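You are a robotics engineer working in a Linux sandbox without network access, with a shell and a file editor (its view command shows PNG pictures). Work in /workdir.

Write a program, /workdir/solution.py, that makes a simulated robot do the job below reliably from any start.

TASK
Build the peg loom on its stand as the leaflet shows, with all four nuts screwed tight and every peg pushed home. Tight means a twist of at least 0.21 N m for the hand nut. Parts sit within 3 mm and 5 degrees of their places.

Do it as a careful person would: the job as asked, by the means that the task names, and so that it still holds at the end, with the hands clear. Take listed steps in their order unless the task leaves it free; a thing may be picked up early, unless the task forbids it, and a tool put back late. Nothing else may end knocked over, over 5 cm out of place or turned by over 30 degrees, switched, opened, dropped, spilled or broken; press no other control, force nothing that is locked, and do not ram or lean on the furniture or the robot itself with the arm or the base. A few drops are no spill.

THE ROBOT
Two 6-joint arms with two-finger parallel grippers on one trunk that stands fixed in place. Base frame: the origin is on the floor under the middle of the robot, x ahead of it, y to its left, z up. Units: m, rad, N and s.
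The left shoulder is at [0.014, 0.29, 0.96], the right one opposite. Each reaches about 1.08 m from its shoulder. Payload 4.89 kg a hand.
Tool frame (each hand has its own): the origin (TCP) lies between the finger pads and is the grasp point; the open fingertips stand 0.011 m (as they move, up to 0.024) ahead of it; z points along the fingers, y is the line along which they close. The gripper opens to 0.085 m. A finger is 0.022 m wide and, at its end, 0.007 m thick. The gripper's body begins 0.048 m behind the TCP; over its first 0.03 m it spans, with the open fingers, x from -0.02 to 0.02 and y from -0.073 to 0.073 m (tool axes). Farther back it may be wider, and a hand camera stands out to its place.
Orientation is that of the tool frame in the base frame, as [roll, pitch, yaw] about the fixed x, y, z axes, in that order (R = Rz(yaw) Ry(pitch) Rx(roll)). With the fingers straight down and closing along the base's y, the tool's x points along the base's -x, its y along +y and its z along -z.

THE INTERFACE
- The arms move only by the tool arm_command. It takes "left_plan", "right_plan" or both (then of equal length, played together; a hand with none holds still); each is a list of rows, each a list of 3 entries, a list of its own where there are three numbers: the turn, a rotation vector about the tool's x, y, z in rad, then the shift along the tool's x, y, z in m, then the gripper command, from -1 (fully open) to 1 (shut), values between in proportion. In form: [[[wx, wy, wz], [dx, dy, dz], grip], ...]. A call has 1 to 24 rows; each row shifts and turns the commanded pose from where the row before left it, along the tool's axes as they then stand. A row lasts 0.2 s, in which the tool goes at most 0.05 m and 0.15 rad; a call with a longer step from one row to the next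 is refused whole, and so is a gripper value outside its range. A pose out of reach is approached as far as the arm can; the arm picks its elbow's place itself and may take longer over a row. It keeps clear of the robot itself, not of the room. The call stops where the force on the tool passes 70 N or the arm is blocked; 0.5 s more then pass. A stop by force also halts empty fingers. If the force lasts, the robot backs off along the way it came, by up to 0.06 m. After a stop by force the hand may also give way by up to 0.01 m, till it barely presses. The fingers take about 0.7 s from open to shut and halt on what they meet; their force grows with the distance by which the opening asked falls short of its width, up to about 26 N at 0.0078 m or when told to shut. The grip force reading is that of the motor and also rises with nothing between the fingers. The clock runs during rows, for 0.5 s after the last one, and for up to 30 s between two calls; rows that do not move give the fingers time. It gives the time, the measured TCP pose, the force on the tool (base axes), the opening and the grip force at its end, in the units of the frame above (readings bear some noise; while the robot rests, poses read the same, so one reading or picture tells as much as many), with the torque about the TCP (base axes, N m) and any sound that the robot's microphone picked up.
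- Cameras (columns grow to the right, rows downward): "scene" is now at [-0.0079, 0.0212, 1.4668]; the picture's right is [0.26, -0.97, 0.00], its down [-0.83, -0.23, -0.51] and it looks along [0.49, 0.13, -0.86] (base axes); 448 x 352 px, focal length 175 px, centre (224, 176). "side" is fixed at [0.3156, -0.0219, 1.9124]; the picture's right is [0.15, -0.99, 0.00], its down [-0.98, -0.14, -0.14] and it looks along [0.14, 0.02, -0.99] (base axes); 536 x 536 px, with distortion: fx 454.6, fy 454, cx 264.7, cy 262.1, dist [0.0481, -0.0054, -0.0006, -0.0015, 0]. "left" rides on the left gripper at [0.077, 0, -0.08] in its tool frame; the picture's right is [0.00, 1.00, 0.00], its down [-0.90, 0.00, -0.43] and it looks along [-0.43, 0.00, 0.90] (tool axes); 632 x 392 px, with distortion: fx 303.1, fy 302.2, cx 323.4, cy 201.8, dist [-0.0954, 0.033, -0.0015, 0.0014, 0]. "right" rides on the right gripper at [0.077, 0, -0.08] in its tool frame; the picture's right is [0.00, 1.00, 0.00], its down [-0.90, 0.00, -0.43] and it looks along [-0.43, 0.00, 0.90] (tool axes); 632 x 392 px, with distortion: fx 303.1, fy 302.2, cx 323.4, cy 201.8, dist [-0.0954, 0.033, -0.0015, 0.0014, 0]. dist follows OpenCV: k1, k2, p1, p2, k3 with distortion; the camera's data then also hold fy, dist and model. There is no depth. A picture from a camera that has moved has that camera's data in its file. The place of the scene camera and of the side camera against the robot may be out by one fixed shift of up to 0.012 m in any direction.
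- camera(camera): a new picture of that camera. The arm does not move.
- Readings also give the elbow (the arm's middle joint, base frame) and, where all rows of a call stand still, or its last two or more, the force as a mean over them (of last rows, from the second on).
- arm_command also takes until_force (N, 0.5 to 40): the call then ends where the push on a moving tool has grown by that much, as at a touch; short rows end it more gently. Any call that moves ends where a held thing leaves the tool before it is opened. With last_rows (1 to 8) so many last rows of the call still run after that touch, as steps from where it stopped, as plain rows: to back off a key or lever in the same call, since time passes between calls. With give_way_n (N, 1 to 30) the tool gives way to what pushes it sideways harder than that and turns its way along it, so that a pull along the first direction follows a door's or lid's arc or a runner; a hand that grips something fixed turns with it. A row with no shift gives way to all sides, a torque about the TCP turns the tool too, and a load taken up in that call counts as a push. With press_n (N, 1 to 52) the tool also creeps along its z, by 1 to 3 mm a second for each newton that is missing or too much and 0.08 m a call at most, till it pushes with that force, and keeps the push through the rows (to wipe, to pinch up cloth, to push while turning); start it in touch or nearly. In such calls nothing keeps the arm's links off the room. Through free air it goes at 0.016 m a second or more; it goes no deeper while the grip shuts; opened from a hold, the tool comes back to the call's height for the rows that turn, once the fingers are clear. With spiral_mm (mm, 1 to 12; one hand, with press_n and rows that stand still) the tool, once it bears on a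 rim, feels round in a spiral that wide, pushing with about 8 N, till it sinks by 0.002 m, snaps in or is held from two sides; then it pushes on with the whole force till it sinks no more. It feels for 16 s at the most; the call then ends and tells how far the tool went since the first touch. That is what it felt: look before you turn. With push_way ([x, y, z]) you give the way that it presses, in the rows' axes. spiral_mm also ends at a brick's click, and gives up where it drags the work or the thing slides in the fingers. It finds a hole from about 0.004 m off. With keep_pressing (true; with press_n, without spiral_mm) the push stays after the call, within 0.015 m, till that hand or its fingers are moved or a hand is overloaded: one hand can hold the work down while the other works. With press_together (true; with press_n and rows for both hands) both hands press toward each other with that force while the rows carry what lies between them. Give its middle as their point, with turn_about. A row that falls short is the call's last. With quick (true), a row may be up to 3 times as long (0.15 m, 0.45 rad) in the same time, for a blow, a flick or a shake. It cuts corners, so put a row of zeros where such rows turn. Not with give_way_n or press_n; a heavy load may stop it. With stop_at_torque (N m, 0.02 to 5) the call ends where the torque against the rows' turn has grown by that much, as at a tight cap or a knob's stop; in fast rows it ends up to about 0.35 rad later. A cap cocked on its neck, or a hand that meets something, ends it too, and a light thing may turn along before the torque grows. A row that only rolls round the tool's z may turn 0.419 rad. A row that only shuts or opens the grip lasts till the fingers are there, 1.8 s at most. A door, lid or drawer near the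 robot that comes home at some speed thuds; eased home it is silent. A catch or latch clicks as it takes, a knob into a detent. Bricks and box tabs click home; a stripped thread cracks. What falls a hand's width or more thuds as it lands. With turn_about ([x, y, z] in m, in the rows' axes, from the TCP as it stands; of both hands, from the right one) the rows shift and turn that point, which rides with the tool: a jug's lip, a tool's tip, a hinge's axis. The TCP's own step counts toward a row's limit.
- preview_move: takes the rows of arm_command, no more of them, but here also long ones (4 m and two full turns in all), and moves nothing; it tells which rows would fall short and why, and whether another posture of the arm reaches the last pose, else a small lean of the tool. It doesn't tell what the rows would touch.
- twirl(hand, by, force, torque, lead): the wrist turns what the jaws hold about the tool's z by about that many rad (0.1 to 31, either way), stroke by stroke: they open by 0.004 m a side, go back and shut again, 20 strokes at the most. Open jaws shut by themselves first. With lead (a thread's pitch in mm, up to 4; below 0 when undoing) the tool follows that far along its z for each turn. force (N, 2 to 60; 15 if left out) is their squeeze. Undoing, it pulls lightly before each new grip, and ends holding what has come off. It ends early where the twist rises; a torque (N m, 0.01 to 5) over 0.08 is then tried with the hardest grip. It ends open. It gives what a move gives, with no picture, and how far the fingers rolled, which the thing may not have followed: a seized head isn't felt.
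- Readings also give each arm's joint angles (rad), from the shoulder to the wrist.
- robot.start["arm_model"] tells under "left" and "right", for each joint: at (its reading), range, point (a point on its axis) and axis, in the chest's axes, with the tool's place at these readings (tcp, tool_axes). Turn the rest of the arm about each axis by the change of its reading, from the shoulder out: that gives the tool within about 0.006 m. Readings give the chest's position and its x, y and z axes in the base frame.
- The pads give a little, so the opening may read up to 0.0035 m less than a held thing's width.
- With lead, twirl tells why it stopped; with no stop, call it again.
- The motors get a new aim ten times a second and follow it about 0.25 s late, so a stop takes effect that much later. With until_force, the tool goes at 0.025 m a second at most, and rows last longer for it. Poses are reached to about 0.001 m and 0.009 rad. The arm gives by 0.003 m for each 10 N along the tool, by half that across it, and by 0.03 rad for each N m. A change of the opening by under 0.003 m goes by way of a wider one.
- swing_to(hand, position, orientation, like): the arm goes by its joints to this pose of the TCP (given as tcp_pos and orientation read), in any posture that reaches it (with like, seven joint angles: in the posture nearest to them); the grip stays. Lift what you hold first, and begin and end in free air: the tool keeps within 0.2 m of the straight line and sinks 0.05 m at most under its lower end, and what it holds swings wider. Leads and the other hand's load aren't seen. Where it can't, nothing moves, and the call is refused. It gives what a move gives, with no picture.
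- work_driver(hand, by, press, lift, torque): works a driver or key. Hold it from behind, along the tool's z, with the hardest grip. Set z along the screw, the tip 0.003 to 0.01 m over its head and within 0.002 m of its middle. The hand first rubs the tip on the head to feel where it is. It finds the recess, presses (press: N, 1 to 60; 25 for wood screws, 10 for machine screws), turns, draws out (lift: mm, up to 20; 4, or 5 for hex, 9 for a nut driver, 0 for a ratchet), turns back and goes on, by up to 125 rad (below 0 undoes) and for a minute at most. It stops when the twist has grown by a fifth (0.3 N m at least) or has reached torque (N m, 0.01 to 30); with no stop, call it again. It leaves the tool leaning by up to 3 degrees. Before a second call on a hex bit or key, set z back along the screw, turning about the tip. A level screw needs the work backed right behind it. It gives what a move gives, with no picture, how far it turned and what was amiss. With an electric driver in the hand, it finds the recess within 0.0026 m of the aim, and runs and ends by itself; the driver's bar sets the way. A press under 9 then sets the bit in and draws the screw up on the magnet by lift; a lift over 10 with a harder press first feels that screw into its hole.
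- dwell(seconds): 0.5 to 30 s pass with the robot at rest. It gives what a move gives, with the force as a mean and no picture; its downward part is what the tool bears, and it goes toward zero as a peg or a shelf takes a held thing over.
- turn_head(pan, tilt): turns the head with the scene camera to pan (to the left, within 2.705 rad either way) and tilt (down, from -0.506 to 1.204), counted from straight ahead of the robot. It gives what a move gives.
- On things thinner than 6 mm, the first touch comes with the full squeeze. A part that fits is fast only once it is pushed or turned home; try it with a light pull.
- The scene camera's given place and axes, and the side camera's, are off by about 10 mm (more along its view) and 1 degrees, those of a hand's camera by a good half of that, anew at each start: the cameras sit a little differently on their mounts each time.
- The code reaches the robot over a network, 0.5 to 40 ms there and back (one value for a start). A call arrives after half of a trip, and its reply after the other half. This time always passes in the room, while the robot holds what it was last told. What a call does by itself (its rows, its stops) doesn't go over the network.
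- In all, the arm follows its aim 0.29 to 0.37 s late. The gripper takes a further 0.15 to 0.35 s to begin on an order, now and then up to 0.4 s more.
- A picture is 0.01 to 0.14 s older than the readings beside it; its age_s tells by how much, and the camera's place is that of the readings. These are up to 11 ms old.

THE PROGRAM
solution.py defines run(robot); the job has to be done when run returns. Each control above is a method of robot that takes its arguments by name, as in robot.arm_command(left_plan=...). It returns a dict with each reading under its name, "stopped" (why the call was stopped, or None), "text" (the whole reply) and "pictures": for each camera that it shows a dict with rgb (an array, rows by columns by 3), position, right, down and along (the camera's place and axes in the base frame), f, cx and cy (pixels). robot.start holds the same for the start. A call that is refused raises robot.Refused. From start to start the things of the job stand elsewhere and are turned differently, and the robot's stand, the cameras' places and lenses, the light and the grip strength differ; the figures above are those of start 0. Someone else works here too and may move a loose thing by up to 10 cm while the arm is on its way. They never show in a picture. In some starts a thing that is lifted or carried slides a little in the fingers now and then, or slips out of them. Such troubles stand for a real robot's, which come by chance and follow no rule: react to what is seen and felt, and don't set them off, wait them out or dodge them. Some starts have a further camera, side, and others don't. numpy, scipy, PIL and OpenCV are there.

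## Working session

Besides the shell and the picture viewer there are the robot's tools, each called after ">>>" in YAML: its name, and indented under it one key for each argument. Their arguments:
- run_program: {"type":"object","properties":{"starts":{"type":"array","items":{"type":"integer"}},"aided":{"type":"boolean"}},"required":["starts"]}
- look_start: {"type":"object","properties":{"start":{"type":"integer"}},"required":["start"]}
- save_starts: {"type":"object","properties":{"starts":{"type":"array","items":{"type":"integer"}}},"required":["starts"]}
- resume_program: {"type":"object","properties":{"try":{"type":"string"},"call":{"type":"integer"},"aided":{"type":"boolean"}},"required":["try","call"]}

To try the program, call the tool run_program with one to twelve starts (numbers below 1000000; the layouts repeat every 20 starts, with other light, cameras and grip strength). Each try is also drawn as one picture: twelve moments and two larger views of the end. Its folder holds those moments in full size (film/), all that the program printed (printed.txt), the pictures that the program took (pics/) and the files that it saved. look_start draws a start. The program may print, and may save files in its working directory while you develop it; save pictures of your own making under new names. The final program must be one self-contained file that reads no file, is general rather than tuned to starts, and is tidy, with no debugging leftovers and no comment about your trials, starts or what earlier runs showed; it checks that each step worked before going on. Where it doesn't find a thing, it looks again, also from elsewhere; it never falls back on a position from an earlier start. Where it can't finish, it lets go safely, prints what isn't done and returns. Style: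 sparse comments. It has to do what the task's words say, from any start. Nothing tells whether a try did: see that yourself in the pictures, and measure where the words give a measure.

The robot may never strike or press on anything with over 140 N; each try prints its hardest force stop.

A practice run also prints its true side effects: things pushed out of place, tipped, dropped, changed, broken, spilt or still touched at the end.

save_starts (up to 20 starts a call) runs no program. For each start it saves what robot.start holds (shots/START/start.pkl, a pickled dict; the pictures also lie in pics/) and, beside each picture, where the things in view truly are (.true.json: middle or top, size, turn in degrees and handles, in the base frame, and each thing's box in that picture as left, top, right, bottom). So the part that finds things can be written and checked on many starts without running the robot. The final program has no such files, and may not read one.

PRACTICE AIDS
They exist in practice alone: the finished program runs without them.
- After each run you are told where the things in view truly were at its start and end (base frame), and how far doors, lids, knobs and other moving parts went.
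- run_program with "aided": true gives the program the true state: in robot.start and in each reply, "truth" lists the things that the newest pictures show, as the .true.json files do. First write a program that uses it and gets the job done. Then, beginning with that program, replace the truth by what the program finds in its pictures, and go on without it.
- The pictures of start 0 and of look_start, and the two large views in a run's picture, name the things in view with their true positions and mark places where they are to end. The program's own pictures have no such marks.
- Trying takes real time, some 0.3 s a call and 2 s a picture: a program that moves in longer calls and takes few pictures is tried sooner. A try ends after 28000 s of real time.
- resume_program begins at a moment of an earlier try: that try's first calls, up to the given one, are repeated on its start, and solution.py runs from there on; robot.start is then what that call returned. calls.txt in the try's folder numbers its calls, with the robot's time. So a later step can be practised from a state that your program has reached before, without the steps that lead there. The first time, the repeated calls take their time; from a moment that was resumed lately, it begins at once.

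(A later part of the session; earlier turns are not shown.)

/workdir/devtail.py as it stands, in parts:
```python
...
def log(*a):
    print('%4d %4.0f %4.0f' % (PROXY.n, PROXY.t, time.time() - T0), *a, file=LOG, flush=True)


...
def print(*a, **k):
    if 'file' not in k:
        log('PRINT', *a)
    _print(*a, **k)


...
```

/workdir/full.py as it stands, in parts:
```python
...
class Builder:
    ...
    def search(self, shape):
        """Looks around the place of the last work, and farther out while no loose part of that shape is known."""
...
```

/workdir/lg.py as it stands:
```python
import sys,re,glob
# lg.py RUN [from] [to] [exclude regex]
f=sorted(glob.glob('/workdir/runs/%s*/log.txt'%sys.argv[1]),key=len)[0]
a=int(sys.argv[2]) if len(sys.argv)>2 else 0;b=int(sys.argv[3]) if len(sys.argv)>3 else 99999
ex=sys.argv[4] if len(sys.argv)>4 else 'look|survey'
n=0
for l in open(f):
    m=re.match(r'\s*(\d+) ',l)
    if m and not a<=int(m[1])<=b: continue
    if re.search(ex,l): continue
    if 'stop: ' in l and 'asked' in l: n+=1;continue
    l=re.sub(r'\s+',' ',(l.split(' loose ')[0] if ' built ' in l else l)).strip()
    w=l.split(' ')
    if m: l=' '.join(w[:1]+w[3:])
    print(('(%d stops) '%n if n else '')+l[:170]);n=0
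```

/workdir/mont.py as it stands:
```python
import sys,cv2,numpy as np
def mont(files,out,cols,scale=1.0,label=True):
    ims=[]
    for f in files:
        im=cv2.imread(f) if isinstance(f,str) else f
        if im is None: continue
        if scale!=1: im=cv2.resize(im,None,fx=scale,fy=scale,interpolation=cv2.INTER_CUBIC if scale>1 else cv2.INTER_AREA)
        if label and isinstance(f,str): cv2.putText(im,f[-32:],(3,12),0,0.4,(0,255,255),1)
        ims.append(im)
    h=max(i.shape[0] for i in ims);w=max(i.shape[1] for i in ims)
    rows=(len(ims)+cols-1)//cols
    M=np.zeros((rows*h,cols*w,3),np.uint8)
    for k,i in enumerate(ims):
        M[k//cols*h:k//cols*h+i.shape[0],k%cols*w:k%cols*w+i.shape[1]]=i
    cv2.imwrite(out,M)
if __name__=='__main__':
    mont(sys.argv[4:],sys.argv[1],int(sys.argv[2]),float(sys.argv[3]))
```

```bash
cd /workdir; cat src/bb_fit.py
```

```text
FLAT, UPRIGHT, FREE = np.eye(6)[[0, 1, 5]], np.eye(6)[[0, 1, 2, 5]], np.eye(6)


def nudged(T, twist):
    return pose(T[:3, 3] + twist[:3], turn(twist[3:]) @ T[:3, :3])


def outline(view, points, flat):
    """Evenly spaced points on the picture outline of a face or a convex solid, with the outward normals."""
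    uv = view.project(points)
    ring = np.argsort(heading((uv - uv.mean(0)).T)) if flat else cv2.convexHull(uv.astype(np.float32), returnPoints=False)[:, 0]
    ring = np.r_[ring, ring[0]]
    sides = np.diff(uv[ring], axis=0)
    lengths = norm(sides, axis=1) + 1e-9
    ends = np.cumsum(lengths)
    count = int(np.clip(ends[-1] / 3, 14, 200))
    at = (np.arange(count) + 0.5) / count * ends[-1]
    i = np.searchsorted(ends, at)
    share = ((ends[i] - at) / lengths[i])[:, None]
    return points[ring[i]] * share + points[ring[i + 1]] * (1 - share), (sides[i] / lengths[i, None])[:, ::-1] * (1, -1)


class Edges:
    """The visible outlines of a thing in one view, matched to the edges of the picture within reach (m)."""

    def __init__(self, view, thing, cover, reach):
        self.view, self.bore = view, thing.shape is NUT and thing.T[2, 2] > 0.6
        pieces = [(np.zeros((0, 3)), np.zeros((0, 2)), np.zeros((0, 5)))]
        for solid in thing.shape.solids:
            top = apply(thing.T, solid.corners)[:, 2].max()
            for points, contrast, facing, mark in solid.outlines:
                points = apply(thing.T, points)
                if facing is not None:
                    facing, sight = thing.T[:3, :3] @ facing, view.p - points.mean(0)
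                    if facing @ sight < (0.25 if facing[2] > 0.6 else 0.5 if mark and len(points) > 4 else 1) * norm(sight):
                        continue
                if ((points - view.p) @ view.T[:3, 2]).min() > 0.02:
                    points, normals = outline(view, points, facing is not None and np.ptp(points @ facing) < 1e-6)
                    pieces.append((points, normals, np.tile([*contrast, top, mark], (len(points), 1))))
        points, normals, extra = map(np.concatenate, zip(*pieces))
        uv = view.project(points)
        if len(points):
            seen = view.sample(view.cover([thing], cover), uv, 9) < extra[:, 3] + 0.002
            on_edge = (np.abs(apply(inverse(thing.T), points)) > thing.shape.half - 1e-5).sum(1) > 1
            seen &= ~(on_edge & (extra[:, 4] > 0))
            points, normals, extra, uv = points[seen], normals[seen], extra[seen], uv[seen]
        self.points, self.normals, self.mark = apply(inverse(thing.T), points), normals, extra[:, 4] > 0
        self.found, self.weight, self.hit = uv, np.zeros(len(uv)), np.zeros(len(uv), bool)
        if len(points):
            self.match(uv, extra[:, :3], view.K[0, 0] / norm(points - view.p, axis=1).mean(), reach)

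    def match(self, uv, contrast, scale, reach):
        reach = int(np.clip(reach * scale, 2, 24) + 0.5)
        along = np.arange(-reach - 1, reach + 1.1, 0.5)
        line = uv[:, None] + self.normals[:, None] * along[:, None]
        rgb = self.view.sample(self.view.plain, line)
        signal = np.einsum('ntc,nc->nt', rgb, contrast)
        fall = (signal[:, :-4] - signal[:, 4:]) / (rgb[:, 2:-2].mean(2) + 0.5)
        inside = np.where(self.mark[:, None], 1, 1 - self.view.sample(self.view.mask('table'), line[:, 2:-2] - 2 * self.normals[:, None]))
        rows, offsets = np.arange(len(uv)), along[2:-2]
        best = np.argmax(fall * inside * np.exp(-0.5 * (offsets / reach) ** 2), axis=1)
        for _ in range(2):
            best = best.clip(1, len(offsets) - 2)
            slope = signal[:, :-4] - signal[:, 4:]
            before, peak, after = (slope[rows, best + k] for k in (-1, 0, 1))
            offset = offsets[best] + np.clip(0.25 * (after - before) / np.maximum(2 * peak - before - after, 1e-6), -0.5, 0.5)
            best = best + (after > peak) - (before > peak)
        best = best.clip(0, len(offsets) - 1)
        self.weight = ramp(fall[rows, best], 0.025, 0.07) * inside[rows, best]
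        if self.bore and self.mark.any():
            # The brass ring may look light or dark, so only the bore's middle counts, not its size.
            circle = np.c_[self.normals, np.ones(len(uv))][self.mark]
            offset[self.mark] -= np.clip(np.linalg.lstsq(circle, offset[self.mark], rcond=None)[0][2], -0.0012 * scale, 0.0012 * scale)
        self.found = uv + self.normals * offset[:, None]
        self.hit = (self.weight > 0.3) & (np.abs(offset) < 0.7 + 0.0004 * scale)

    def offsets(self, T):
        return ((self.view.project(apply(T, self.points)) - self.found) * self.normals).sum(1)

    def misfit(self, T):
        return self.offsets(T) * self.weight * (1 + self.mark)


class Fit:
    """Moves a thing along the given freedoms until its outlines lie on the edges of the views."""

    def __init__(self, thing, views, others, freedoms=FLAT, reach=0.005):
        self.shape, self.T = thing.shape, thing.T
        covers = [view.cover(others) for view in views]
        for width in [w for w in (0.012, 0.008, 0.005, 0.003, 0.002, 0.0015) if w <= reach] if len(freedoms) else []:
            edges, start = [Edges(view, self, cover, width) for view, cover in zip(views, covers)], self.T
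            scale = freedoms / np.repeat([1000, 1000 * norm(self.shape.half)], 3)
            misfit = lambda x: np.concatenate([e.misfit(nudged(start, x @ scale)) for e in edges] + [0.1 * x])
            step = least_squares(misfit, np.zeros(len(scale)), loss='soft_l1' if width > 0.003 else 'cauchy', f_scale=0.6, xtol=1e-3, ftol=1e-4).x
            self.T = nudged(start, step @ scale)
        self.edges = [Edges(view, self, cover, 0.002) for view, cover in zip(views, covers)]
        hit, mark = (np.concatenate([getattr(e, name) for e in self.edges]) for name in ('hit', 'mark'))
        self.count = len(hit)
        self.quality = hit[~mark].sum() / ((~mark).sum() + 5)
        self.marks = (hit[mark].sum() + 2) / (mark.sum() + 4)
        self.score = (hit - 0.5) @ (1 + 2 * mark) / (len(hit) + 20)
        self.p = self.T[:3, 3]
        on_side = self.shape in (RAIL, BAR) and abs(self.T[2, 2]) < 0.5
        self.good = self.quality > (0.55 if self.shape.long else 0.4) and (self.marks > 0.35 or on_side and self.quality > 0.75)

    def weakest(self):
        """The share of matching edges for the shift or turn on the table that has the least of them."""
        moves = [nudged(self.T, twist) for twist in FLAT / np.repeat([1000, 1000 * norm(self.shape.half)], 3)]
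        J = np.concatenate([np.array([e.offsets(T) - e.offsets(self.T) for T in moves]).T for e in self.edges])
        hit = np.concatenate([e.hit for e in self.edges])
        return np.linalg.eigvals(np.linalg.solve(J.T @ J + 10 * np.eye(3), J[hit].T @ J[hit])).real.min()


def best_fit(thing, views, others, freedoms=FLAT, reach=0.005):
    """As Fit, but also tries a nut's other lobes, the other end of a nut or peg that lies, and a bar's next holes."""
    standing = abs(thing.T[2, 2]) > 0.5
    angles = (0, FACET) if thing.shape is NUT and standing else (0, np.pi) if thing.shape in (NUT, PEG) and not standing else (0,)
    fits = [Fit(Thing(thing.shape, spun(thing.T, a)), views, others, freedoms, reach) for a in angles]
    if thing.shape is BAR and fits[0].marks < 0.85:
        fits += [Fit(Thing(BAR, fits[0].T @ pose(x * X)), views, others, freedoms, 0.005) for x in PEG_HOLES[1::2]]
    return max(fits, key=lambda fit: fit.score + 0.03 * (fit is fits[0] and thing.shape is BAR))


class Map:
    """What the views show at one height, on a square grid around a centre."""

    def __init__(self, views, centre, half, pitch, z, others=(), floor=0.0):
        steps = np.arange(-int(half / pitch), int(half / pitch) + 1) * pitch
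        self.points = np.stack([*np.meshgrid(centre[0] + steps, centre[1] + steps), np.full((len(steps),) * 2, z)], -1).astype(np.float32)
        self.views, self.uv = views, [view.project(self.points).astype(np.float32) for view in views]
        self.valid = np.array([view.sample(view.cover(others), uv, 9) < floor + 0.003 for view, uv in zip(views, self.uv)])
        self.seen = self.valid.any(0)

    def layers(self, colour):
        return np.array([view.sample(view.mask(colour), uv) for view, uv in zip(self.views, self.uv)]) * self.valid

    def mean(self, colour):
        return (self.layers(colour).sum(0) / np.maximum(self.valid.sum(0), 1)).astype(np.float32)


def template(shape, T, pitch):
    """The shape's foot and a ring around it, as two kernels."""
    n = int((norm(shape.half[:2] if T[2, 2] > 0.9 else shape.half) + 0.014) / pitch) + 1
    foot, whole = np.zeros((2, 2 * n + 1, 2 * n + 1), np.uint8)
    for solid in shape.solids:
        cloud = apply(T, solid.cloud)
        for image, points in ((foot, cloud[cloud[:, 2] < 0.05]), (whole, cloud)):
            if len(points):
                cv2.fillConvexPoly(image, cv2.convexHull(((points[:, :2] / pitch + n) * 16).astype(np.int32)), 1, shift=4)
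    away = lambda image: cv2.distanceTransform(1 - image, cv2.DIST_L2, 3) * pitch
    foot = cv2.erode(foot, np.ones((3, 3))) if min(shape.half[:2]) > 3 * pitch else foot
    ring = (away(foot) < 0.008 + 2 * pitch) & (away(whole) > 0.002)
    return np.float32(foot / foot.sum()), np.float32(ring / ring.sum())


def candidates(shape, rest, views, others, table, centre, radius, least=0.35, most=16):
    """Poses on the table at which the shape, in one way of resting, matches the colours."""
    extent = np.abs(apply(rest, shape.cloud)).max(0)
    pitch = 0.004 if min(shape.half[:2]) > 0.01 and shape is not NUT else 0.002 if shape is PEG else 0.003
    level = 0 if shape is LEAFLET else max(rest[2, 3], 0.006 if rest[2, 3] else 0.01)
    area = Map(views, centre, radius + max(extent[:2]), pitch, table + level, others, table)
    bare = np.maximum(area.layers('table'), area.layers('teal') * (shape is not BLOCK)).max(0)
    inside, outside = (area.mean(shape.colour) * (1 - bare) - 0.5) * area.seen, (bare - 0.5) * area.seen
    period = 2 * np.pi if shape is LEAFLET else np.pi
    yaws = [0.0] if shape in (NUT, PEG) and abs(rest[2, 2]) > 0.9 else np.arange(0, period, min(2 * pitch / max(extent[:2]), 0.26))
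    best, angle = np.full(bare.shape, -1.0), np.zeros(bare.shape)
    for yaw in yaws:
        foot, ring = template(shape, pose(0 * X, turn(yaw * Z)) @ rest, pitch)
        score = sum(cv2.filter2D(np.float32(image), -1, kernel, borderType=cv2.BORDER_CONSTANT) for image, kernel in ((inside, foot), (outside, ring)))
        angle[score > best] = yaw
        best = np.maximum(best, score)
    peaks = np.argwhere((best > least) & (best == ndimage.maximum_filter(best, 2 * int(0.012 / pitch) + 1)))
    peaks = sorted(map(tuple, peaks), key=lambda i: -best[i])[:most]
    return [(best[i], pose([*area.points[i][:2], table], turn(angle[i] * Z)) @ rest) for i in peaks]


def calibrate(arm, views, things, landmarks, table):
    """Finds how the camera sits on the hand, with the landmarks' poses; gives the table's height and the misfit."""
    for reach in (0.012, 0.005, 0.002):
        matches = []
        for view, (i, thing) in itertools.product(views, enumerate(landmarks)):
            if view.shows(thing) > 0.4:
                fit = Fit(thing, [view], [t for t in things if t is not thing], UPRIGHT if reach > 0.005 else FLAT, reach)
                if fit.quality > 0.55 and fit.count > 60:
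                    matches.append((i, fit.edges[0]))
        if len({id(edges.view) for _, edges in matches}) < 4:
            raise Trouble(f'the {arm.side} camera saw too little to be calibrated')

        def unpack(x):
            for view in views:
                view.remount(x[:6])
            return [nudged(thing.T, twist @ FLAT + x[6] * np.eye(6)[2]) for thing, twist in zip(landmarks, x[7:].reshape(-1, 3))]

        def misfit(x):
            poses = unpack(x)
            return np.concatenate([edges.misfit(poses[i]) for i, edges in matches] + [30 * x])

        start = np.r_[arm.mount, np.zeros(1 + 3 * len(landmarks))]
        result = least_squares(misfit, start, loss='soft_l1' if reach > 0.005 else 'cauchy', f_scale=0.6, x_scale='jac', ftol=1e-4)
        for thing, T in zip(landmarks, unpack(result.x)):
            thing.T = T
        arm.mount, table = result.x[:6], table + result.x[6]
        for view in views:
            view.blank_fingers()
    return table, np.median(np.abs(result.fun))


def find(shape, views, others, table, centre, radius, most):
    """Verified poses of a shape on the table, the best first."""
    fits = []
    for rest in shape.rests:
        for _, T in candidates(shape, rest, views, others, table, centre, radius, most=most):
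            thing = Thing(shape, T)
            near = sorted((v for v in views if v.shows(thing) > 0.5), key=lambda v: norm(v.p - thing.p))[:5]
            if near and shape is ROD:
                thing.T = Fit(thing, near, others, UPRIGHT).T
                thing.T[2, 3] = table + (0.018 if thing.p[2] > table + 0.012 else 0.006)
            if near:
                fits.append(best_fit(thing, near, others))
    kept = []
    for fit in sorted(fits, key=lambda f: -f.score):
        if fit.good and all(not overlap(fit, other) for other in kept):
            kept.append(fit)
    return kept


def colour_volume(colour, views, others, cells, table, allowed):
    """How much the views agree that each cell holds a colour which neither a known thing nor the room accounts for."""
    votes, count = 0, 0
    for view in views:
        uv, mask = view.project(cells), view.mask(colour)
        alike = [t for t in others if t.shape is RACK and colour != 'orange' or view.sample(mask, view.project(t.cloud)).mean() > 0.25 * view.shows(t)]
        pixels = np.stack(np.meshgrid(*(np.arange(2, n, 4) for n in view.size)), -1)
        room = np.float32(~allowed(view.onto(pixels, table).reshape(-1, 3))).reshape(pixels.shape[:2])
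        known = cv2.dilate(view.cover(alike) + cv2.resize(room, view.size), np.ones((5, 5)))
        match, fresh = view.sample(mask, uv), view.sample(known, uv) == 0
        visible = view.sample(view.cover(others), uv, 9) < cells[..., 2] + 0.003
        votes, count = votes + visible * (match * fresh - 1.5 * (1 - match)), count + visible
    return np.float32(votes / np.maximum(count, 2.5))


def best_line(volume, length, slope):
    """The stretch of that length on which a volume is highest, as its mean, middle and direction, all in cells."""
    rng, sure = np.random.default_rng(0), np.argwhere(volume > max(0.5 * volume.max(), 0.2))
    if not len(sure):
        return 0, 0 * X, X
    first, second = sure[rng.integers(len(sure), size=(2, 4000))]
    middle, way = first + 0.0, np.where(norm(second - first, axis=1)[:, None] < length, second - first, 0) + rng.normal(0, 0.5, first.shape)
    for spread in (0, 2, 1, 0.5, 0.3):
        way = way / norm(way[:, :2], axis=1)[:, None]
        way[:, 2] = way[:, 2].clip(-slope, slope)
        way = way / norm(way, axis=1)[:, None]
        points = middle[:, None] + way[:, None] * np.linspace(-0.5, 0.5, 25)[:, None] * length
        means = ndimage.map_coordinates(volume, points.T, order=1, cval=-1).mean(0) - 0.1 * np.abs(way[:, 2])
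        best = np.argsort(-means)[:40]
        result = means[best[0]], middle[best[0]], way[best[0]]
        middle, way = np.tile(middle[best], (40, 1)), np.tile(way[best], (40, 1))
        middle = middle + rng.normal(0, spread or 1, middle.shape) + way * rng.normal(0, length * (spread or 3) / 15, (len(way), 1))
        way = way + rng.normal(0, 2 * (spread or 1) / length, way.shape)
    return result


def find_astray(shape, views, others, table, centre, allowed):
    """A part that lies on or against other things, and how sure that is."""
    pitch, radius = (0.004, 0.28) if shape.long else (0.003, 0.18)
    steps = np.arange(-radius, radius, pitch)
    cells = np.stack(np.meshgrid(centre[0] + steps, centre[1] + steps, table + np.arange(0.001, 0.1, pitch), indexing='ij'), -1)
    volume = colour_volume(HUE[shape], views, others, cells, table, allowed)
    volume[~allowed(cells[:, :, 0].reshape(-1, 3)).reshape(volume.shape[:2])] = -0.1
    support = cKDTree(np.concatenate([thing.cloud for thing in others if thing.shape is not LEAFLET]))
    high = (cells[..., 2] > table + 0.035) & (volume > 0) & (not shape.long)
    volume[high] *= support.query(cells[high])[0] < 0.035
    volume = ndimage.gaussian_filter(volume, 0.3 * shape.half.min() / pitch, mode='nearest')
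    mean, middle, way = best_line(volume, 1.8 * shape.half.max() / pitch, 1.5 if shape is PEG else 0.5)
    if mean < 0.15:
        return None, 0
    along = turn(heading(way) * Z) @ turn(-np.arcsin(way[2]) * Y)
    turns = {PEG: (np.pi / 2 * Y, -np.pi / 2 * Y), ROD: [0 * X], NUT: (0 * X, np.pi / 2 * X, np.pi * X)}.get(shape, np.arange(4)[:, None] * np.pi / 2 * X)
    rough = [Thing(shape, pose(cells[0, 0, 0] + pitch * middle, along @ turn(v))) for v in turns]
    fit = max((best_fit(thing, views, others, FREE, 0.008) for thing in rough), key=lambda f: f.score)
    part = Thing(shape, fit.T) if fit.good else rough[0]
    part.astray = True
    return part, mean + 0.5 * fit.good


def overlap(a, b):
    inside = np.abs(apply(inverse(a.T) @ b.T, b.shape.cloud)) < a.shape.half + 0.001
    return inside.all(1).mean() > 0.1
```

```bash
cd /workdir; cat src/b_view.py; cat off.py; cat t8.py; cat devtail.py
```

```text
COLOURS = {
    'table': lambda red, blue, light: ramp(np.hypot(red, blue), 0.09, 0.05),
    'warm': lambda red, blue, light: ramp(red, 0.05, 0.11) * ramp(red - blue, -0.08, -0.02),
    'pale': lambda red, blue, light: ramp(red, 0.04, 0.09) * ramp(light * np.exp(-red), 0.65, 0.95),
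    'green': lambda red, blue, light: ramp(blue, -0.05, -0.11) * ramp(red, 0.08, 0.02),
    'tan': lambda red, blue, light: ramp(red - blue, 0.2, 0.3) * ramp(red, 0.06, 0.12) * ramp(red + blue, 0.24, 0.17),
    'pine': lambda red, blue, light: ramp(red, 0.05, 0.1) * ramp(red + blue, 0.26, 0.19),
    'ivory': lambda red, blue, light: ramp(red, 0.05, 0.1) * ramp(red - blue, 0.38, 0.26),
    'orange': lambda red, blue, light: ramp(red, 0.2, 0.3) * ramp(0.4 * red - blue, 0.36, 0.44),
    'teal': lambda red, blue, light: ramp(red - blue, -0.15, -0.3),
}


def table_tone(rgb):
    """The table's colour for a camera: the greenest of those that fill a good part of its picture."""
    soft = cv2.GaussianBlur(np.float32(rgb), (0, 0), 0.8)[::4, ::4] + 6
    hue = np.log(soft[..., ::2] / soft[..., 1:2])[soft[..., 1] > 40]
    counts, red, blue = np.histogram2d(*hue.T, bins=60, range=[(-0.6, 0.6)] * 2)
    share = ndimage.uniform_filter(counts, 3)
    i, j = min(np.argwhere((share == ndimage.maximum_filter(share, 5)) & (share > 0.15 * share.max())), key=sum)
    return np.array([red[i], blue[j]]) + 0.01


class View:
    """One picture of a hand camera, freed of distortion, with the hand's pose when it was taken."""

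    def __init__(self, picture, arm):
        self.arm, self.hand, self.width = arm, arm.T, arm.width
        u, _, vt = np.linalg.svd(np.array([picture[k] for k in ('right', 'down', 'along')]).T)
        self.given = pose(picture['position'], u @ vt)
        self.K = np.array([[picture['f'], 0, picture['cx']], [0, picture.get('fy', picture['f']), picture['cy']], [0, 0, 1]])
        rgb = np.ascontiguousarray(picture['rgb'])
        self.size = rgb.shape[1::-1]
        maps = cv2.initUndistortRectifyMap(self.K, np.array(picture.get('dist', np.zeros(5)), float), None, self.K, self.size, cv2.CV_32FC1)
        self.rgb = cv2.remap(rgb.astype(np.float32), *maps, cv2.INTER_CUBIC, borderMode=cv2.BORDER_REPLICATE).clip(0, 255)
        self.remount(arm.mount)
        self.blank_fingers()
        self.balance()

    def blank_fingers(self):
        self.blind = np.full(self.size[::-1], 9, np.float32)
        self.blind[3:-3, 3:-3] = 0
        for low, high in hand_boxes(self.width)[:8]:
            self.paint(self.blind, apply(self.hand, grid(*zip(low, high))), 9, 5 if self.arm.mount.any() else 25)

    def balance(self):
        """Refers the colours to that of the table close by."""
        soft = cv2.GaussianBlur(self.rgb, (0, 0), 0.8) + 6
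        hue = np.log(soft[..., ::2] / soft[..., 1:2])
        usable = (self.blind == 0) & (soft[..., 1] > 40)
        for width in (0.06, 0.04, 0.025):
            weight = np.exp(-0.5 * ((hue[::4, ::4] - self.arm.tone) ** 2).sum(2) / width ** 2) * usable[::4, ::4]
            if weight.mean() > 0.05:
                self.arm.tone = (hue[::4, ::4] * weight[..., None]).sum((0, 1)) / weight.sum()
        table = np.float32(usable & (norm(hue - self.arm.tone, axis=2) < 0.05))[::4, ::4]
        level = np.median(soft[::4, ::4, 1][table > 0]) if table.any() else 128
        mean = np.float32(level * np.exp([self.arm.tone[0], 0, self.arm.tone[1]]))
        blur = lambda image: cv2.GaussianBlur(image, (0, 0), 7)
        local = (blur(soft[::4, ::4] * table[..., None]) + 0.02 * mean) / (blur(table)[..., None] + 0.02)
        # Wood that is overexposed turns white; it gets back some of its red.
        self.plain = soft / mean
        self.plain[..., 0] *= 1 + 0.25 * ramp(soft.min(2), 190, 250)
        self.relative = soft / cv2.resize(local, self.size)
        self.clipped, self.masks = soft[..., 0] > 256, {}

    def mask(self, colour):
        """How much each pixel looks like a colour, from 0 to 1."""
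        if colour not in self.masks:
            light = self.relative[..., 1]
            red, blue = np.log(self.relative[..., 0] / light), np.log(self.relative[..., 2] / light)
            red = np.where(self.clipped, np.maximum(red, np.maximum(blue, 0.12)), red)
            self.masks[colour] = np.float32(COLOURS[colour](red, blue, light))
        return self.masks[colour]

    def paint(self, image, corners, value, rim):
        corners = corners[(corners - self.p) @ self.T[:3, 2] > 0.004]
        if len(corners):
            hull = cv2.convexHull(self.project(corners).round().clip(-20000, 20000).astype(np.int32))
            cv2.fillConvexPoly(image, hull, value)
            cv2.polylines(image, [hull], True, value, rim)

    def cover(self, things, image=None):
        """For each pixel, the top of the highest known solid on or next to it."""
        layer = np.zeros_like(self.blind)
        for corners in sorted((apply(t.T, s.corners) for t in things for s in t.shape.solids), key=lambda c: c[:, 2].max()):
            self.paint(layer, corners, corners[:, 2].max(), 4)
        return np.maximum(layer, self.blind if image is None else image)

    def remount(self, mount):
        self.T = self.given @ pose(mount[:3], turn(mount[3:]))
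        self.p = self.T[:3, 3]
        self.P = self.K @ inverse(self.T)[:3]

    def project(self, points):
        h = (np.reshape(points, (-1, 3)) @ self.P[:, :3].T + self.P[:, 3]).reshape(np.shape(points))
        return h[..., :2] / np.maximum(h[..., 2:], 1e-3)

    def shows(self, thing):
        return np.mean(self.sample(self.blind, self.project(thing.cloud[::7]), 9) == 0)

    def onto(self, uv, z):
        """Where the rays of these pixels meet the height z."""
        uv = np.asarray(uv, float)
        rays = np.concatenate([uv, np.ones(uv.shape[:-1] + (1,))], -1) @ np.linalg.inv(self.P[:, :3]).T
        return self.p + rays * (z - self.p[2]) / np.minimum(rays[..., 2:], -1e-3)

    @staticmethod
    def sample(image, uv, outside=0):
        flat = uv.reshape(-1, uv.shape[-2], 2).astype(np.float32)
        return cv2.remap(image, flat, None, cv2.INTER_LINEAR, borderValue=outside).reshape(uv.shape[:-1] + image.shape[2:])

from dev import *
class FakeRobot:
    Refused=KeyError
    def __init__(s,start): s.start=dict(start,pictures={k:dict(rgb=np.full((40,40,3),99,np.uint8)) for k in('left','right')});s.previews=0
    def preview_move(s,**k): s.previews+=1;return {}
def state(run,n):
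    fs=sorted(glob.glob('/workdir/runs/%s/state_*.pkl'%run));f=min(fs,key=lambda f:abs(int(f[-8:-4])-n))
    S=pickle.load(open(f,'rb'))
    def th(x):
        t=Thing(SH[x[0]],x[1]);t.seat=x[2];return t
    b=Builder(FakeRobot(S['start']))
    for a,(m,tone,order) in zip(b.arms,S['arms']):
        a.mount,a.tone,a.order=m,tone,order;a.T=a.park;a.p,a.R=a.T[:3,3],a.T[:3,:3];a.q=a.solve(a.T)
    b.arm=b.arms[S['arm']]
    B=b.bench=Bench.__new__(Bench)
    B.trail=[];B.table,B.clutter,B.border,B.stand=S['table'],S['clutter'],S['border'],th(S['stand'])
    B.fixtures,B.loose,B.built=([th(x) for x in S[k]] for k in('fixtures','loose','built'))
    return b
from dev import *
ims=[]
for run,n in [a.split(':') for a in sys.argv[1:]]:
    n=min(views_of(run),key=lambda k:abs(k-int(n)))
    v,things,ld=rv(run,n)
    im=bgr(v)
    for t in things:
        if t.shape is LEAFLET: continue
        for s in t.shape.solids:
            c=apply(t.T,s.corners)
            if ((c-v.p)@v.T[:3,2]).min()>0.02: cv2.polylines(im,[cv2.convexHull(v.project(c).round().astype(np.int32))],True,(0,0,255) if t is ld else (255,0,0),1)
    cv2.putText(im,'%s %d'%(run,n),(5,15),0,0.5,(0,255,255))
    ims.append(im)
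while len(ims)%2: ims.append(ims[0]*0)
cv2.imwrite('v/a.png',np.vstack([np.hstack(ims[i:i+2]) for i in range(0,len(ims),2)]))


# ---- development only ----
import pickle, time, os, traceback, copy
np.set_printoptions(precision=2, suppress=True, linewidth=170)
LOG = open('log.txt', 'a')
T0, LIMIT = time.time(), 6000
SH = {s.name: s for s in (STAND, BLOCK, BAR, RAIL, ROD, NUT, PEG, LEAFLET, RACK)}


class Proxy:
    def __init__(self, robot):
        self.robot, self.start, self.n, self.t, self.truth, self.pics = robot, robot.start, 0, 0, None, 0
        self.Refused = robot.Refused

    def __getattr__(self, name):
        def call(**k):
            self.n += 1
            if time.time() - T0 > LIMIT:
                raise SystemExit('time limit')
            r = getattr(self.robot, name)(**k)
            self.t = r.get('time_s', self.t)
            if r.get('truth'):
                self.truth = r['truth']
            if name == 'camera':
                self.pics += 1
            if r.get('stopped'):
                log('   stop:', r['stopped'][:150], {x: k[x] for x in k if 'plan' not in x})
            snd = [l for l in r.get('text', '').split('\n') if re.search('sound|thud|click|crack', l)]
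            if snd:
                log('   sound:', snd)
            return r
        return call


def log(*a):
    print('%4d %4.0f %4.0f' % (PROXY.n, PROXY.t, time.time() - T0), *a, file=LOG, flush=True)


def _note(self, label, fit, values):
    log('  ', label, '' if fit is None else 'q%.2f m%.2f n%d' % (fit.quality, fit.marks, fit.count), 1000 * np.asarray(values))


Builder.note = Bench.note = _note
_print = print


def print(*a, **k):
    if 'file' not in k:
        log('PRINT', *a)
    _print(*a, **k)


def dump(b):
    th = lambda t: (t.shape.name, t.T, t.seat)
    B = b.bench
    return dict(start={k: v for k, v in b.arms[0].start0.items()}, arm=b.arms.index(b.arm), arms=[(a.mount, a.tone, a.order) for a in b.arms],
                table=B.table, clutter=B.clutter, border=B.border, stand=th(B.stand), fixtures=[th(t) for t in B.fixtures],
                loose=[th(t) for t in B.loose], built=[th(t) for t in B.built], extra={k: v for k, v in vars(b).items() if k not in ('arms', 'arm', 'bench', 'robot') and isinstance(v, (int, float, str, np.ndarray))})


def restore(robot, S):
    def th(x):
        t = Thing(SH[x[0]], x[1])
        t.seat = x[2]
        return t
    now = robot.start
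    robot.start = S['start']
    b = Builder(robot)
    for a, (m, tone, order) in zip(b.arms, S['arms']):
        a.mount, a.tone, a.order, a.start0 = m, tone, order, S['start']
        if now is not None and 'left_tcp_pos' in now:
            a.read(now)
    b.arm = b.arms[S['arm']]
    B = b.bench = Bench.__new__(Bench)
    B.table, B.clutter, B.border, B.stand = S['table'], S['clutter'], S['border'], th(S['stand'])
    B.fixtures, B.loose, B.built = ([th(x) for x in S[k]] for k in ('fixtures', 'loose', 'built'))
    vars(b).update(S['extra'])
    return b


def traced(cls, name, show=lambda *a: ''):
    f = getattr(cls, name)

    def g(self, *a, **k):
        log(name, show(self, *a))
        try:
            return f(self, *a, **k)
        except Trouble as t:
            log(' !', name, t)
            raise
        except Exception:
            log(' !!', name, traceback.format_exc())
            raise
    setattr(cls, name, g)


def _install(self, shape, seat):
    pickle.dump(dump(self), open('state_%04d.pkl' % PROXY.n, 'wb'))
    return '%s %s built %d loose %s' % (shape.name, seat[:2, 3] * 1000, len(self.bench.built), ''.join(t.shape.name[:2] + ('' if t.upright else '*') + ' ' for t in self.bench.loose))


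traced(Builder, 'install', _install)
traced(Builder, 'take', lambda s, part, arm, g, w, slack: '%s %s at %s slack %.3f' % (arm.side, part.shape.name, part.p * 1000, slack))
for _n in ('search', 'free_hand', 'relay', 'set_down', 'tighten', 'overview', 'survey', 'rescue', 'audit', 'withdraw', 'overturn', 'unfold', 'uncover', 'slide', 'swivel', 'extract'):
    traced(Builder, _n)
traced(Bench, 'update')
_look = Arm.look


def look(self):
    reply = self.robot.camera(camera=self.side)
    pickle.dump(dict(side=self.side, T=self.T, width=self.width, mount=self.mount, tone=self.tone, pic={**reply['pictures'][self.side], 'rgb': cv2.imencode('.png', reply['pictures'][self.side]['rgb'])[1]}, truth=reply.get('truth'),
                     things=[(t.shape.name, t.T) for t in BUILDER.bench.things] if BUILDER.bench else None, load=self.load and (self.load.shape.name, self.load.T)), open('view_%04d.pkl' % PROXY.n, 'wb'))
    log('   look', self.side, PROXY.pics)
    return View(reply['pictures'][self.side], self)


Arm.look = look
_Builder = Builder


def run(robot):
    global PROXY, BUILDER, Builder
    PROXY = Proxy(robot)
    if RESUME:
        PROXY.n = int(RESUME[-8:-4])
        Builder = _Builder
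        BUILDER = restore(PROXY, pickle.load(open(RESUME, 'rb')))
        BUILDER.prepare = lambda: None
    else:
        BUILDER = _Builder(PROXY)
        for a in BUILDER.arms:
            a.start0 = {k: v for k, v in robot.start.items() if k != 'pictures'}
    if EXTRA:
        return EXTRA(BUILDER)
    try:
        BUILDER.work()
    except BaseException:
        log(traceback.format_exc())
        _print('CRASH', traceback.format_exc()[-300:])
    log('end')
```

```bash
cd /workdir; python t8.py 037_start71:78 037_start71:88 037_start71:85 037_start71:98 && echo ok; python lg.py 037_start71 75 104 'zzz' | cut -c1-120 | head -50
```

```text
ok
77 insert [-0.06 0.07 3.7 -2.1 1.1 6.6 ]
78 look left 27
78 hold q0.40 m0.76 n219 [-0.23 -0.01 3.28 -3.12]
79 harder [ 0.04 0.07 3.6 -4.5 0.7 15.1 ]
81 ! install the rail is canted on a stud
81 PRINT trying again: the rail is canted on a stud
81 free_hand
83 search
83 survey
85 look left 28
87 look left 29
89 look left 30
89 update
89 loom w0.78 q0.90 m0.50 n802 [0. 0.1 0.79]
89 survey
91 look left 31
93 look left 32
93 astray? [0.]
93 astray [0.]
93 survey
95 look left 33
97 look left 34
99 look left 35
99 update
99 loom w0.66 q0.81 m0.50 n1239 [ 0.18 -0.35 0.43]
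99 survey
101 look left 36
103 look left 37
103 astray? [0.]
103 astray [0.]
103 install rail [ 0. 100.] built 0
103 take left rail at [543.45 545.09 748.85] slack 0.014
```

View /workdir/v/a.png

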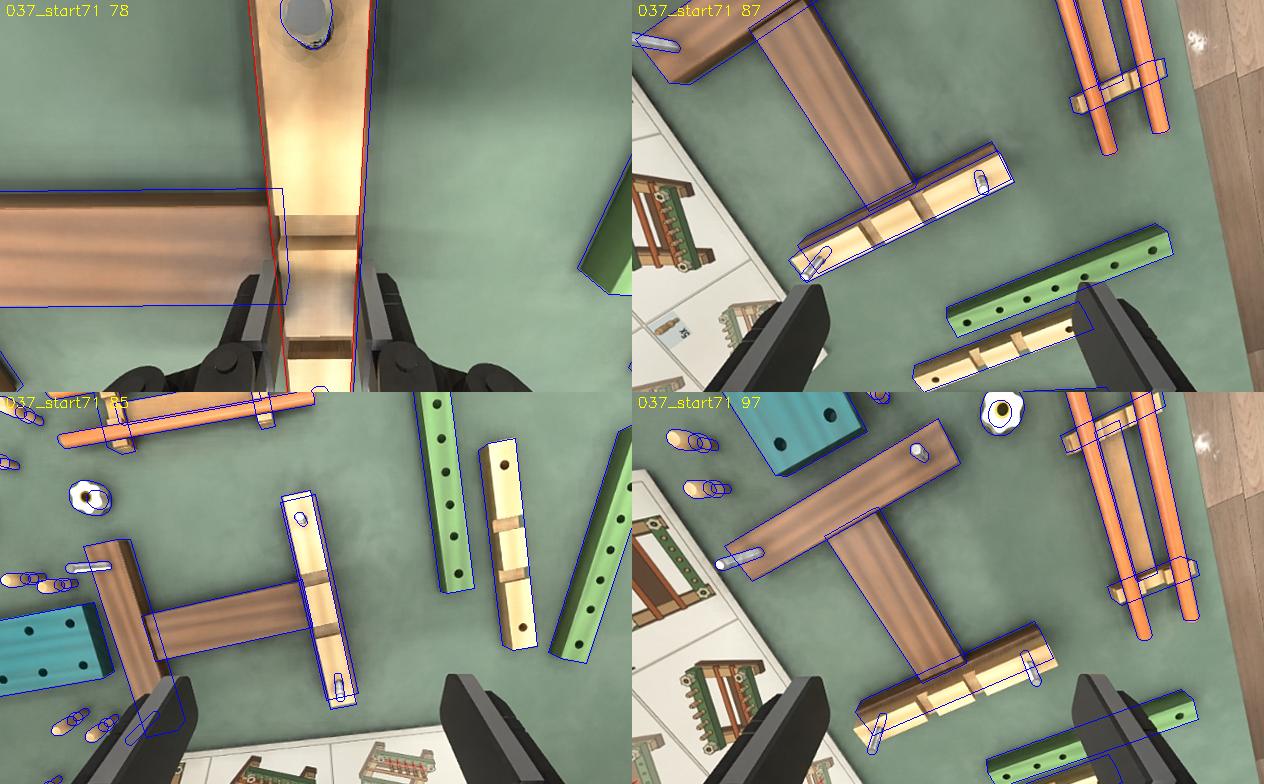

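```bash
cd /workdir; cat dev.py; cat > t34.py <<'E'
import glob,re,numpy as np,collections
R=collections.defaultdict(list)
for f in sorted(glob.glob('runs/03[0-9]_start*/log.txt')):
    cur=None;hold=None
    for l in open(f):
        m=re.search(r'take \w+ (\w+) at',l)
        if m: cur=m[1];hold=None
        m=re.search(r'hold q([\d.]+) m([\d.]+) n(\d+) \[(.*)\]',l)
        if m and hold is None: hold=(float(m[1]),float(m[2]),[float(x) for x in m[4].split()]);n=l.split()[0]
        m=re.search(r'  insert +\[(.*)\]',l)
        if m and hold: R[cur].append((f[5:-8],n,hold[0],hold[1],hold[2][2],float(m[1].split()[2])));hold=None
for k,v in R.items():
    q=np.array([x[2] for x in v]);print(k,len(v),np.percentile(q,[0,5,25,50,75,100]))
for x in R['rail']: print(*x,end=' | ')
E
python t34.py
```

```text
import sys,glob,pickle,importlib,os,time
src=''.join(open(f).read() for f in sorted(glob.glob('/workdir/src/*.py')))
open('/workdir/full.py','w').write(src)
from full import *
import full
from mont import mont
np.set_printoptions(precision=4,suppress=True,linewidth=170)
DIRS=sorted(glob.glob('/workdir/runs/01[89]_start*'))
class FA:
    def __init__(s,side): s.side=side;s.mount=np.zeros(6);s.load=None;s.tone=np.array([-0.12,-0.13])
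def load(d,mounts=True):
    D=pickle.load(open(d+'/data.pkl','rb'));A={s:FA(s) for s in('left','right')};V=[]
    if mounts and os.path.exists(d+'/m.pkl'):
        m=pickle.load(open(d+'/m.pkl','rb'))
        for s in A:A[s].mount=m[s]
    for l in D['log']:
        a=A[l['side']];a.T=l['T'];a.width=l['width'];v=View(l['pic'],a);v.tag=l['tag'];v.side=l['side'];V.append(v)
    return V,D['truth'],A
def bgr(v): return v.rgb[:,:,::-1].astype(np.uint8).copy()
SH={s.name:s for s in (STAND,BLOCK,BAR,RAIL,ROD,NUT,PEG,LEAFLET,RACK)}
def known(d): return [Thing(SH[n],T) for n,T in pickle.load(open(d+'/k.pkl','rb'))]
def draw(fits,v,k=2,gain=1,crop=None):
    im=cv2.resize(bgr(v),None,fx=k,fy=k,interpolation=cv2.INTER_CUBIC);U=[]
    for f in fits:
        for e in f.edges:
            if e.view is not v: continue
            uv=v.project(apply(f.T,e.points));U.append(uv)
            for p,q,h,w in zip(uv,e.found,e.hit,e.weight):
                P=tuple(int(c) for c in ((p+0.5)*k-0.5)*16);Q=tuple(int(c) for c in ((p+(q-p)*gain+0.5)*k-0.5)*16)
                if gain>1 and w>0.3: cv2.line(im,P,Q,(255,0,255),1,cv2.LINE_AA,4)
                cv2.circle(im,P,16,(255,0,0) if h else (0,0,255),-1,cv2.LINE_AA,4)
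    if crop:
        c=(v.project(fits[0].p)*k).astype(int);im=cv2.getRectSubPix(im,(crop,crop),tuple(map(float,c)))
    return im
def plot(b,W,res=0.0025):
    m=Map(W,b.stand.p+[0,0.1,0],0.55,res,b.table+0.01)
    im=sum(v.sample(v.rgb,uv)*ok[...,None] for v,uv,ok in zip(W,m.uv,m.valid))/np.maximum(m.valid.sum(0),1)[...,None]
    im=im[:,:,::-1].astype(np.uint8).copy();px=lambda P:((np.asarray(P)[:,:2]-m.points[0,0,:2])/res).round().astype(np.int32)
    for t in b.things:
        for s in t.shape.solids: cv2.polylines(im,[cv2.convexHull(px(apply(t.T,s.corners)))],True,(0,0,255) if t in b.loose and t.upright else (255,0,255) if t in b.loose else (255,0,0),1)
    for p in px(b.clutter): cv2.circle(im,tuple(map(int,p)),0,(0,255,255))
    if b.border is not None: cv2.polylines(im,[px(b.border[:,0])],True,(0,255,255),1)
    return im.transpose(1,0,2)[::-1,::-1].copy()
def rv(run,n):
    "view, things, load of a logged run"
    d=pickle.load(open(glob.glob('/workdir/runs/%s/view_%04d.pkl'%(run,n))[0],'rb'))
    a=FA(d['side']);a.T=d['T'];a.width=d['width'];a.mount=d['mount'];a.tone=d['tone']
    pic=dict(d['pic']);pic['rgb']=cv2.imdecode(pic['rgb'],1)
    v=View(pic,a);v.truth=d['truth']
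    things=[Thing(SH[s],T) for s,T in d['things'] or []]
    ld=d['load'] and min((t for t in things if t.shape.name==d['load'][0]),key=lambda t:norm(t.p-d['load'][1][:3,3]))
    return v,things,ld
def views_of(run): return [int(f[-8:-4]) for f in sorted(glob.glob('/workdir/runs/%s/view_*.pkl'%run))]
rail 75 [0.14  0.301 0.505 0.62  0.72  0.93 ]
bar 68 [0.     0.235  0.4575 0.62   0.7825 0.87  ]
nut 52 [0.34   0.3965 0.5375 0.68   0.7525 0.92  ]
rod 32 [0.     0.4655 0.76   0.85   0.9    0.95  ]
peg 64 [0.21   0.26   0.31   0.41   0.4625 0.53  ]
030_start0 60 0.37 0.87 -0.36 -0.2 | 030_start0 89 0.63 0.91 -0.21 0.02 | 030_start2 68 0.53 0.74 -0.94 -0.3 | 030_start2 96 0.61 0.91 -0.51 0.41 | 030_start5 68 0.62 0.97 -1.68 1.77 | 030_start5 77 0.84 0.69 -0.22 1.31 | 030_start5 120 0.58 0.92 -1.16 1.11 | 030_start5 143 0.59 0.94 -1.45 1.35 | 032_start0 59 0.57 0.92 -1.06 0.96 | 032_start0 97 0.48 0.89 -0.99 0.1 | 032_start2 68 0.82 0.87 -0.06 0.26 | 032_start2 93 0.77 0.91 -0.92 0.73 | 033_start0 59 0.57 0.91 0.66 0.44 | 033_start0 82 0.53 0.88 -0.23 -0.0 | 033_start42 68 0.63 0.88 -0.96 0.56 | 033_start42 94 0.79 0.95 -0.5 0.5 | 033_start46 55 0.56 0.76 -0.44 0.24 | 033_start46 77 0.28 0.61 -0.37 -0.3 | 033_start47 70 0.93 0.89 -0.71 0.41 | 033_start47 95 0.44 0.97 -0.98 -0.2 | 033_start49 64 0.72 0.93 -0.76 0.56 | 033_start49 88 0.72 0.86 -0.54 0.54 | 033_start55 74 0.64 0.92 -1.15 1.05 | 034_start0 59 0.62 0.91 -0.34 0.14 | 034_start0 88 0.62 0.95 -0.43 0.53 | 034_start21 57 0.54 0.85 -0.31 -0.3 | 034_start21 89 0.39 0.96 -1.19 -0.16 | 034_start22 67 0.83 0.84 -0.33 0.33 | 034_start22 88 0.45 0.75 -0.51 -0.3 | 034_start42 67 0.43 0.86 -0.19 0.1 | 034_start42 109 0.4 0.81 0.02 -0.1 | 034_start47 69 0.9 0.87 -0.41 -0.04 | 034_start47 92 0.54 0.98 -0.55 0.0 | 034_start49 65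 0.56 0.88 -0.84 0.54 | 034_start49 87 0.69 0.87 -0.49 0.49 | 034_start5 113 0.64 0.89 -0.57 0.27 | 034_start5 181 0.61 0.89 -0.73 0.53 | 034_start55 57 0.74 0.94 0.99 1.38 | 034_start55 79 0.65 0.9 -0.74 0.44 | 036_start15 58 0.84 0.94 -0.8 0.74 | 036_start15 83 0.77 0.9 -0.5 0.4 | 036_start21 61 0.76 0.98 -0.71 0.95 | 036_start21 88 0.68 0.92 -0.34 0.25 | 036_start22 67 0.76 0.83 0.27 -0.37 | 036_start22 92 0.67 0.85 4.78 -0.49 | 036_start24 62 0.39 0.96 -1.34 45.2 | 036_start24 84 0.68 0.81 -0.87 0.87 | 036_start3 154 0.47 0.69 -0.35 -0.3 | 036_start3 235 0.31 0.71 3.92 3.7 | 036_start33 87 0.69 0.87 -1.16 1.16 | 036_start46 56 0.54 0.71 -0.29 -0.1 | 036_start46 80 0.62 0.81 -0.7 0.5 | 036_start49 64 0.72 0.94 0.01 -0.11 | 036_start49 87 0.47 0.84 0.36 -0.0 | 037_start60 59 0.55 0.86 -0.19 44.7 | 037_start60 88 0.75 0.88 -0.27 41.27 | 037_start61 58 0.77 0.97 -1.51 35.93 | 037_start64 59 0.86 0.98 -0.95 0.59 | 037_start64 82 0.62 0.76 2.24 1.05 | 037_start65 66 0.31 0.72 -0.6 0.18 | 037_start65 94 0.47 0.86 2.68 3.7 | 037_start69 65 0.59 0.67 -0.42 0.22 | 037_start69 106 0.59 0.62 -0.32 0.42 | 037_start71 72 0.21 0.79 2.82 3.7 | 037_start71 113 0.26 0.83 2.2 20.8 | 037_start71 247 0.14 0.72 -0.91 17.8 | 037_start71 374 0.37 0.95 -2.16 17.9 | 037_start71 495 0.62 0.89 -0.74 18.74 | 037_start71 712 0.56 0.84 -0.48 18.64 | 037_start73 304 0.82 0.93 -0.29 0.09 | 037_start73 398 0.58 0.84 -0.56 0.55 | 037_start74 64 0.77 0.97 -0.28 0.33 | 037_start74 86 0.77 0.91 -0.86 0.56 | 037_start78 62 0.68 0.94 -1.05 0.95 | 037_start78 82 0.48 0.85 -0.82 0.0 | 
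```

```bash
cd /workdir; cat >> t34.py <<'E'
print()
for k,g in (('bar',0.55),('rod',0.55),('peg',0.4),('nut',0.4)):
    print(k,'rejected:',' | '.join('%s:%s q%.2f m%.2f %.1f %.1f'%(x[0].replace('_start','_'),*x[1:]) for x in R[k] if x[2]<=g or x[3]<=0.35))
    print(k,'accepted, large:',' | '.join('%s:%s q%.2f m%.2f %.1f %.1f'%(x[0].replace('_start','_'),*x[1:]) for x in R[k] if not(x[2]<=g or x[3]<=0.35) and (abs(x[4])>1.5 or abs(x[5])>2 and k!='nut')))
E
python t34.py | tail -8
```

```text
bar rejected: 030_2:123 q0.41 m0.96 -1.3 -0.3 | 030_2:146 q0.30 m0.98 -1.4 0.1 | 032_2:162 q0.37 m0.98 -1.2 -0.1 | 034_21:114 q0.49 m0.68 1.7 -0.3 | 034_21:140 q0.43 m0.75 1.0 -0.1 | 034_22:112 q0.32 m0.94 -0.2 -0.2 | 034_22:133 q0.45 m0.93 0.6 0.1 | 034_42:152 q0.49 m0.98 3.8 3.8 | 034_47:115 q0.47 m0.88 -0.1 -0.1 | 036_15:129 q0.00 m0.85 -11.5 0.0 | 036_22:115 q0.45 m0.92 0.6 -0.4 | 036_22:140 q0.46 m0.94 1.1 -0.0 | 036_24:105 q0.30 m0.97 -0.9 -0.1 | 036_24:127 q0.42 m0.98 -1.0 0.0 | 036_3:313 q0.20 m0.98 -0.5 -1.0 | 037_60:161 q0.36 m0.85 0.0 18.9 | 037_64:105 q0.19 m0.68 -2.0 0.1 | 037_64:129 q0.18 m0.85 -1.1 -0.1 | 037_65:139 q0.38 m0.83 -0.2 -0.0 | 037_69:131 q0.38 m0.75 -2.0 -0.1 | 037_69:157 q0.45 m0.95 -1.0 -0.1 | 037_74:153 q0.54 m0.95 -1.4 -0.2
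bar accepted, large: 030_5:170 q0.67 m0.95 -1.8 1.6 | 030_5:305 q0.79 m0.97 -1.6 1.1 | 032_0:146 q0.63 m0.90 -1.8 1.8 | 036_21:140 q0.57 m0.83 -0.1 27.0 | 037_60:126 q0.60 m0.84 -0.8 18.4
rod rejected: 033_47:605 q0.00 m0.50 0.0 -0.1 | 033_49:475 q0.50 m0.50 -6.8 -0.3 | 037_65:160 q0.47 m0.50 -5.4 -0.1 | 037_65:181 q0.46 m0.50 4.2 -0.2
rod accepted, large: 030_0:637 q0.88 m0.50 2.0 -0.6 | 030_5:703 q0.93 m0.50 -1.8 2.0 | 033_47:575 q0.62 m0.50 -3.1 2.9 | 034_22:194 q0.89 m0.50 5.0 7.5 | 036_22:224 q0.82 m0.50 5.6 6.1 | 036_22:291 q0.90 m0.50 7.9 -8.1 | 036_24:150 q0.93 m0.50 2.0 -1.9 | 036_24:173 q0.90 m0.50 3.3 -3.3 | 036_46:152 q0.70 m0.50 2.8 -3.0 | 036_49:192 q0.85 m0.50 2.7 -2.8 | 037_64:153 q0.76 m0.50 -3.6 3.1 | 037_64:174 q0.76 m0.50 -2.7 2.8 | 037_69:662 q0.80 m0.50 -1.7 1.7 | 037_74:550 q0.81 m0.50 -4.0 4.1 | 037_78:505 q0.88 m0.50 -4.3 4.3 | 037_78:512 q0.81 m0.50 -1.1 3.8 | 037_78:546 q0.86 m0.50 -3.7 3.8 | 037_78:552 q0.68 m0.50 -1.9 4.0
peg rejected: 030_0:722 q0.27 m0.50 -0.3 -0.2 | 030_0:751 q0.29 m0.50 -0.2 -0.3 | 030_0:782 q0.29 m0.50 -0.7 0.2 | 030_5:754 q0.34 m0.50 -0.4 -0.1 | 033_46:656 q0.40 m0.50 -0.1 0.1 | 033_46:724 q0.38 m0.50 -0.8 -0.2 | 033_46:843 q0.23 m0.50 -0.2 -0.1 | 033_46:866 q0.28 m0.50 -1.1 -0.2 | 033_46:888 q0.34 m0.50 -0.7 -0.1 | 033_47:655 q0.30 m0.50 -0.5 -0.1 | 033_47:679 q0.28 m0.50 -0.4 -0.2 | 033_49:519 q0.39 m0.50 -0.6 11.5 | 033_49:545 q0.31 m0.50 -0.2 12.7 | 033_49:570 q0.33 m0.50 -1.4 -0.3 | 033_49:669 q0.30 m0.50 -0.8 -0.2 | 033_49:695 q0.26 m0.50 -0.6 -0.1 | 036_46:283 q0.21 m0.50 -1.6 0.0 | 037_60:435 q0.30 m0.50 -1.2 -0.2 | 037_64:276 q0.34 m0.50 -2.3 -0.2 | 037_65:569 q0.30 m0.50 -0.5 0.1 | 037_65:594 q0.35 m0.50 -0.1 -0.0 | 037_65:616 q0.31 m0.50 0.1 0.0 | 037_74:715 q0.26 m0.50 -1.3 -0.2 | 037_74:740 q0.34 m0.50 -0.5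 -0.3 | 037_74:767 q0.28 m0.50 0.1 -0.2 | 037_74:851 q0.35 m0.50 -1.2 -0.1 | 037_78:625 q0.39 m0.50 -0.6 -0.2 | 037_78:675 q0.26 m0.50 0.5 -0.3 | 037_78:698 q0.36 m0.50 -0.3 -0.2 | 037_78:745 q0.39 m0.50 -0.4 -0.3 | 037_78:801 q0.38 m0.50 -0.9 -0.3
peg accepted, large: 036_46:536 q0.47 m0.50 -0.4 -42.6 | 037_78:769 q0.42 m0.50 -0.7 12.5
nut rejected: 033_46:405 q0.34 m0.90 0.5 7.6 | 034_55:219 q0.35 m0.74 0.8 7.0 | 034_55:308 q0.38 m0.93 0.9 7.5
nut accepted, large: 034_42:360 q0.92 m0.93 2.0 7.5 | 037_78:324 q0.75 m0.75 2.1 8.0
```

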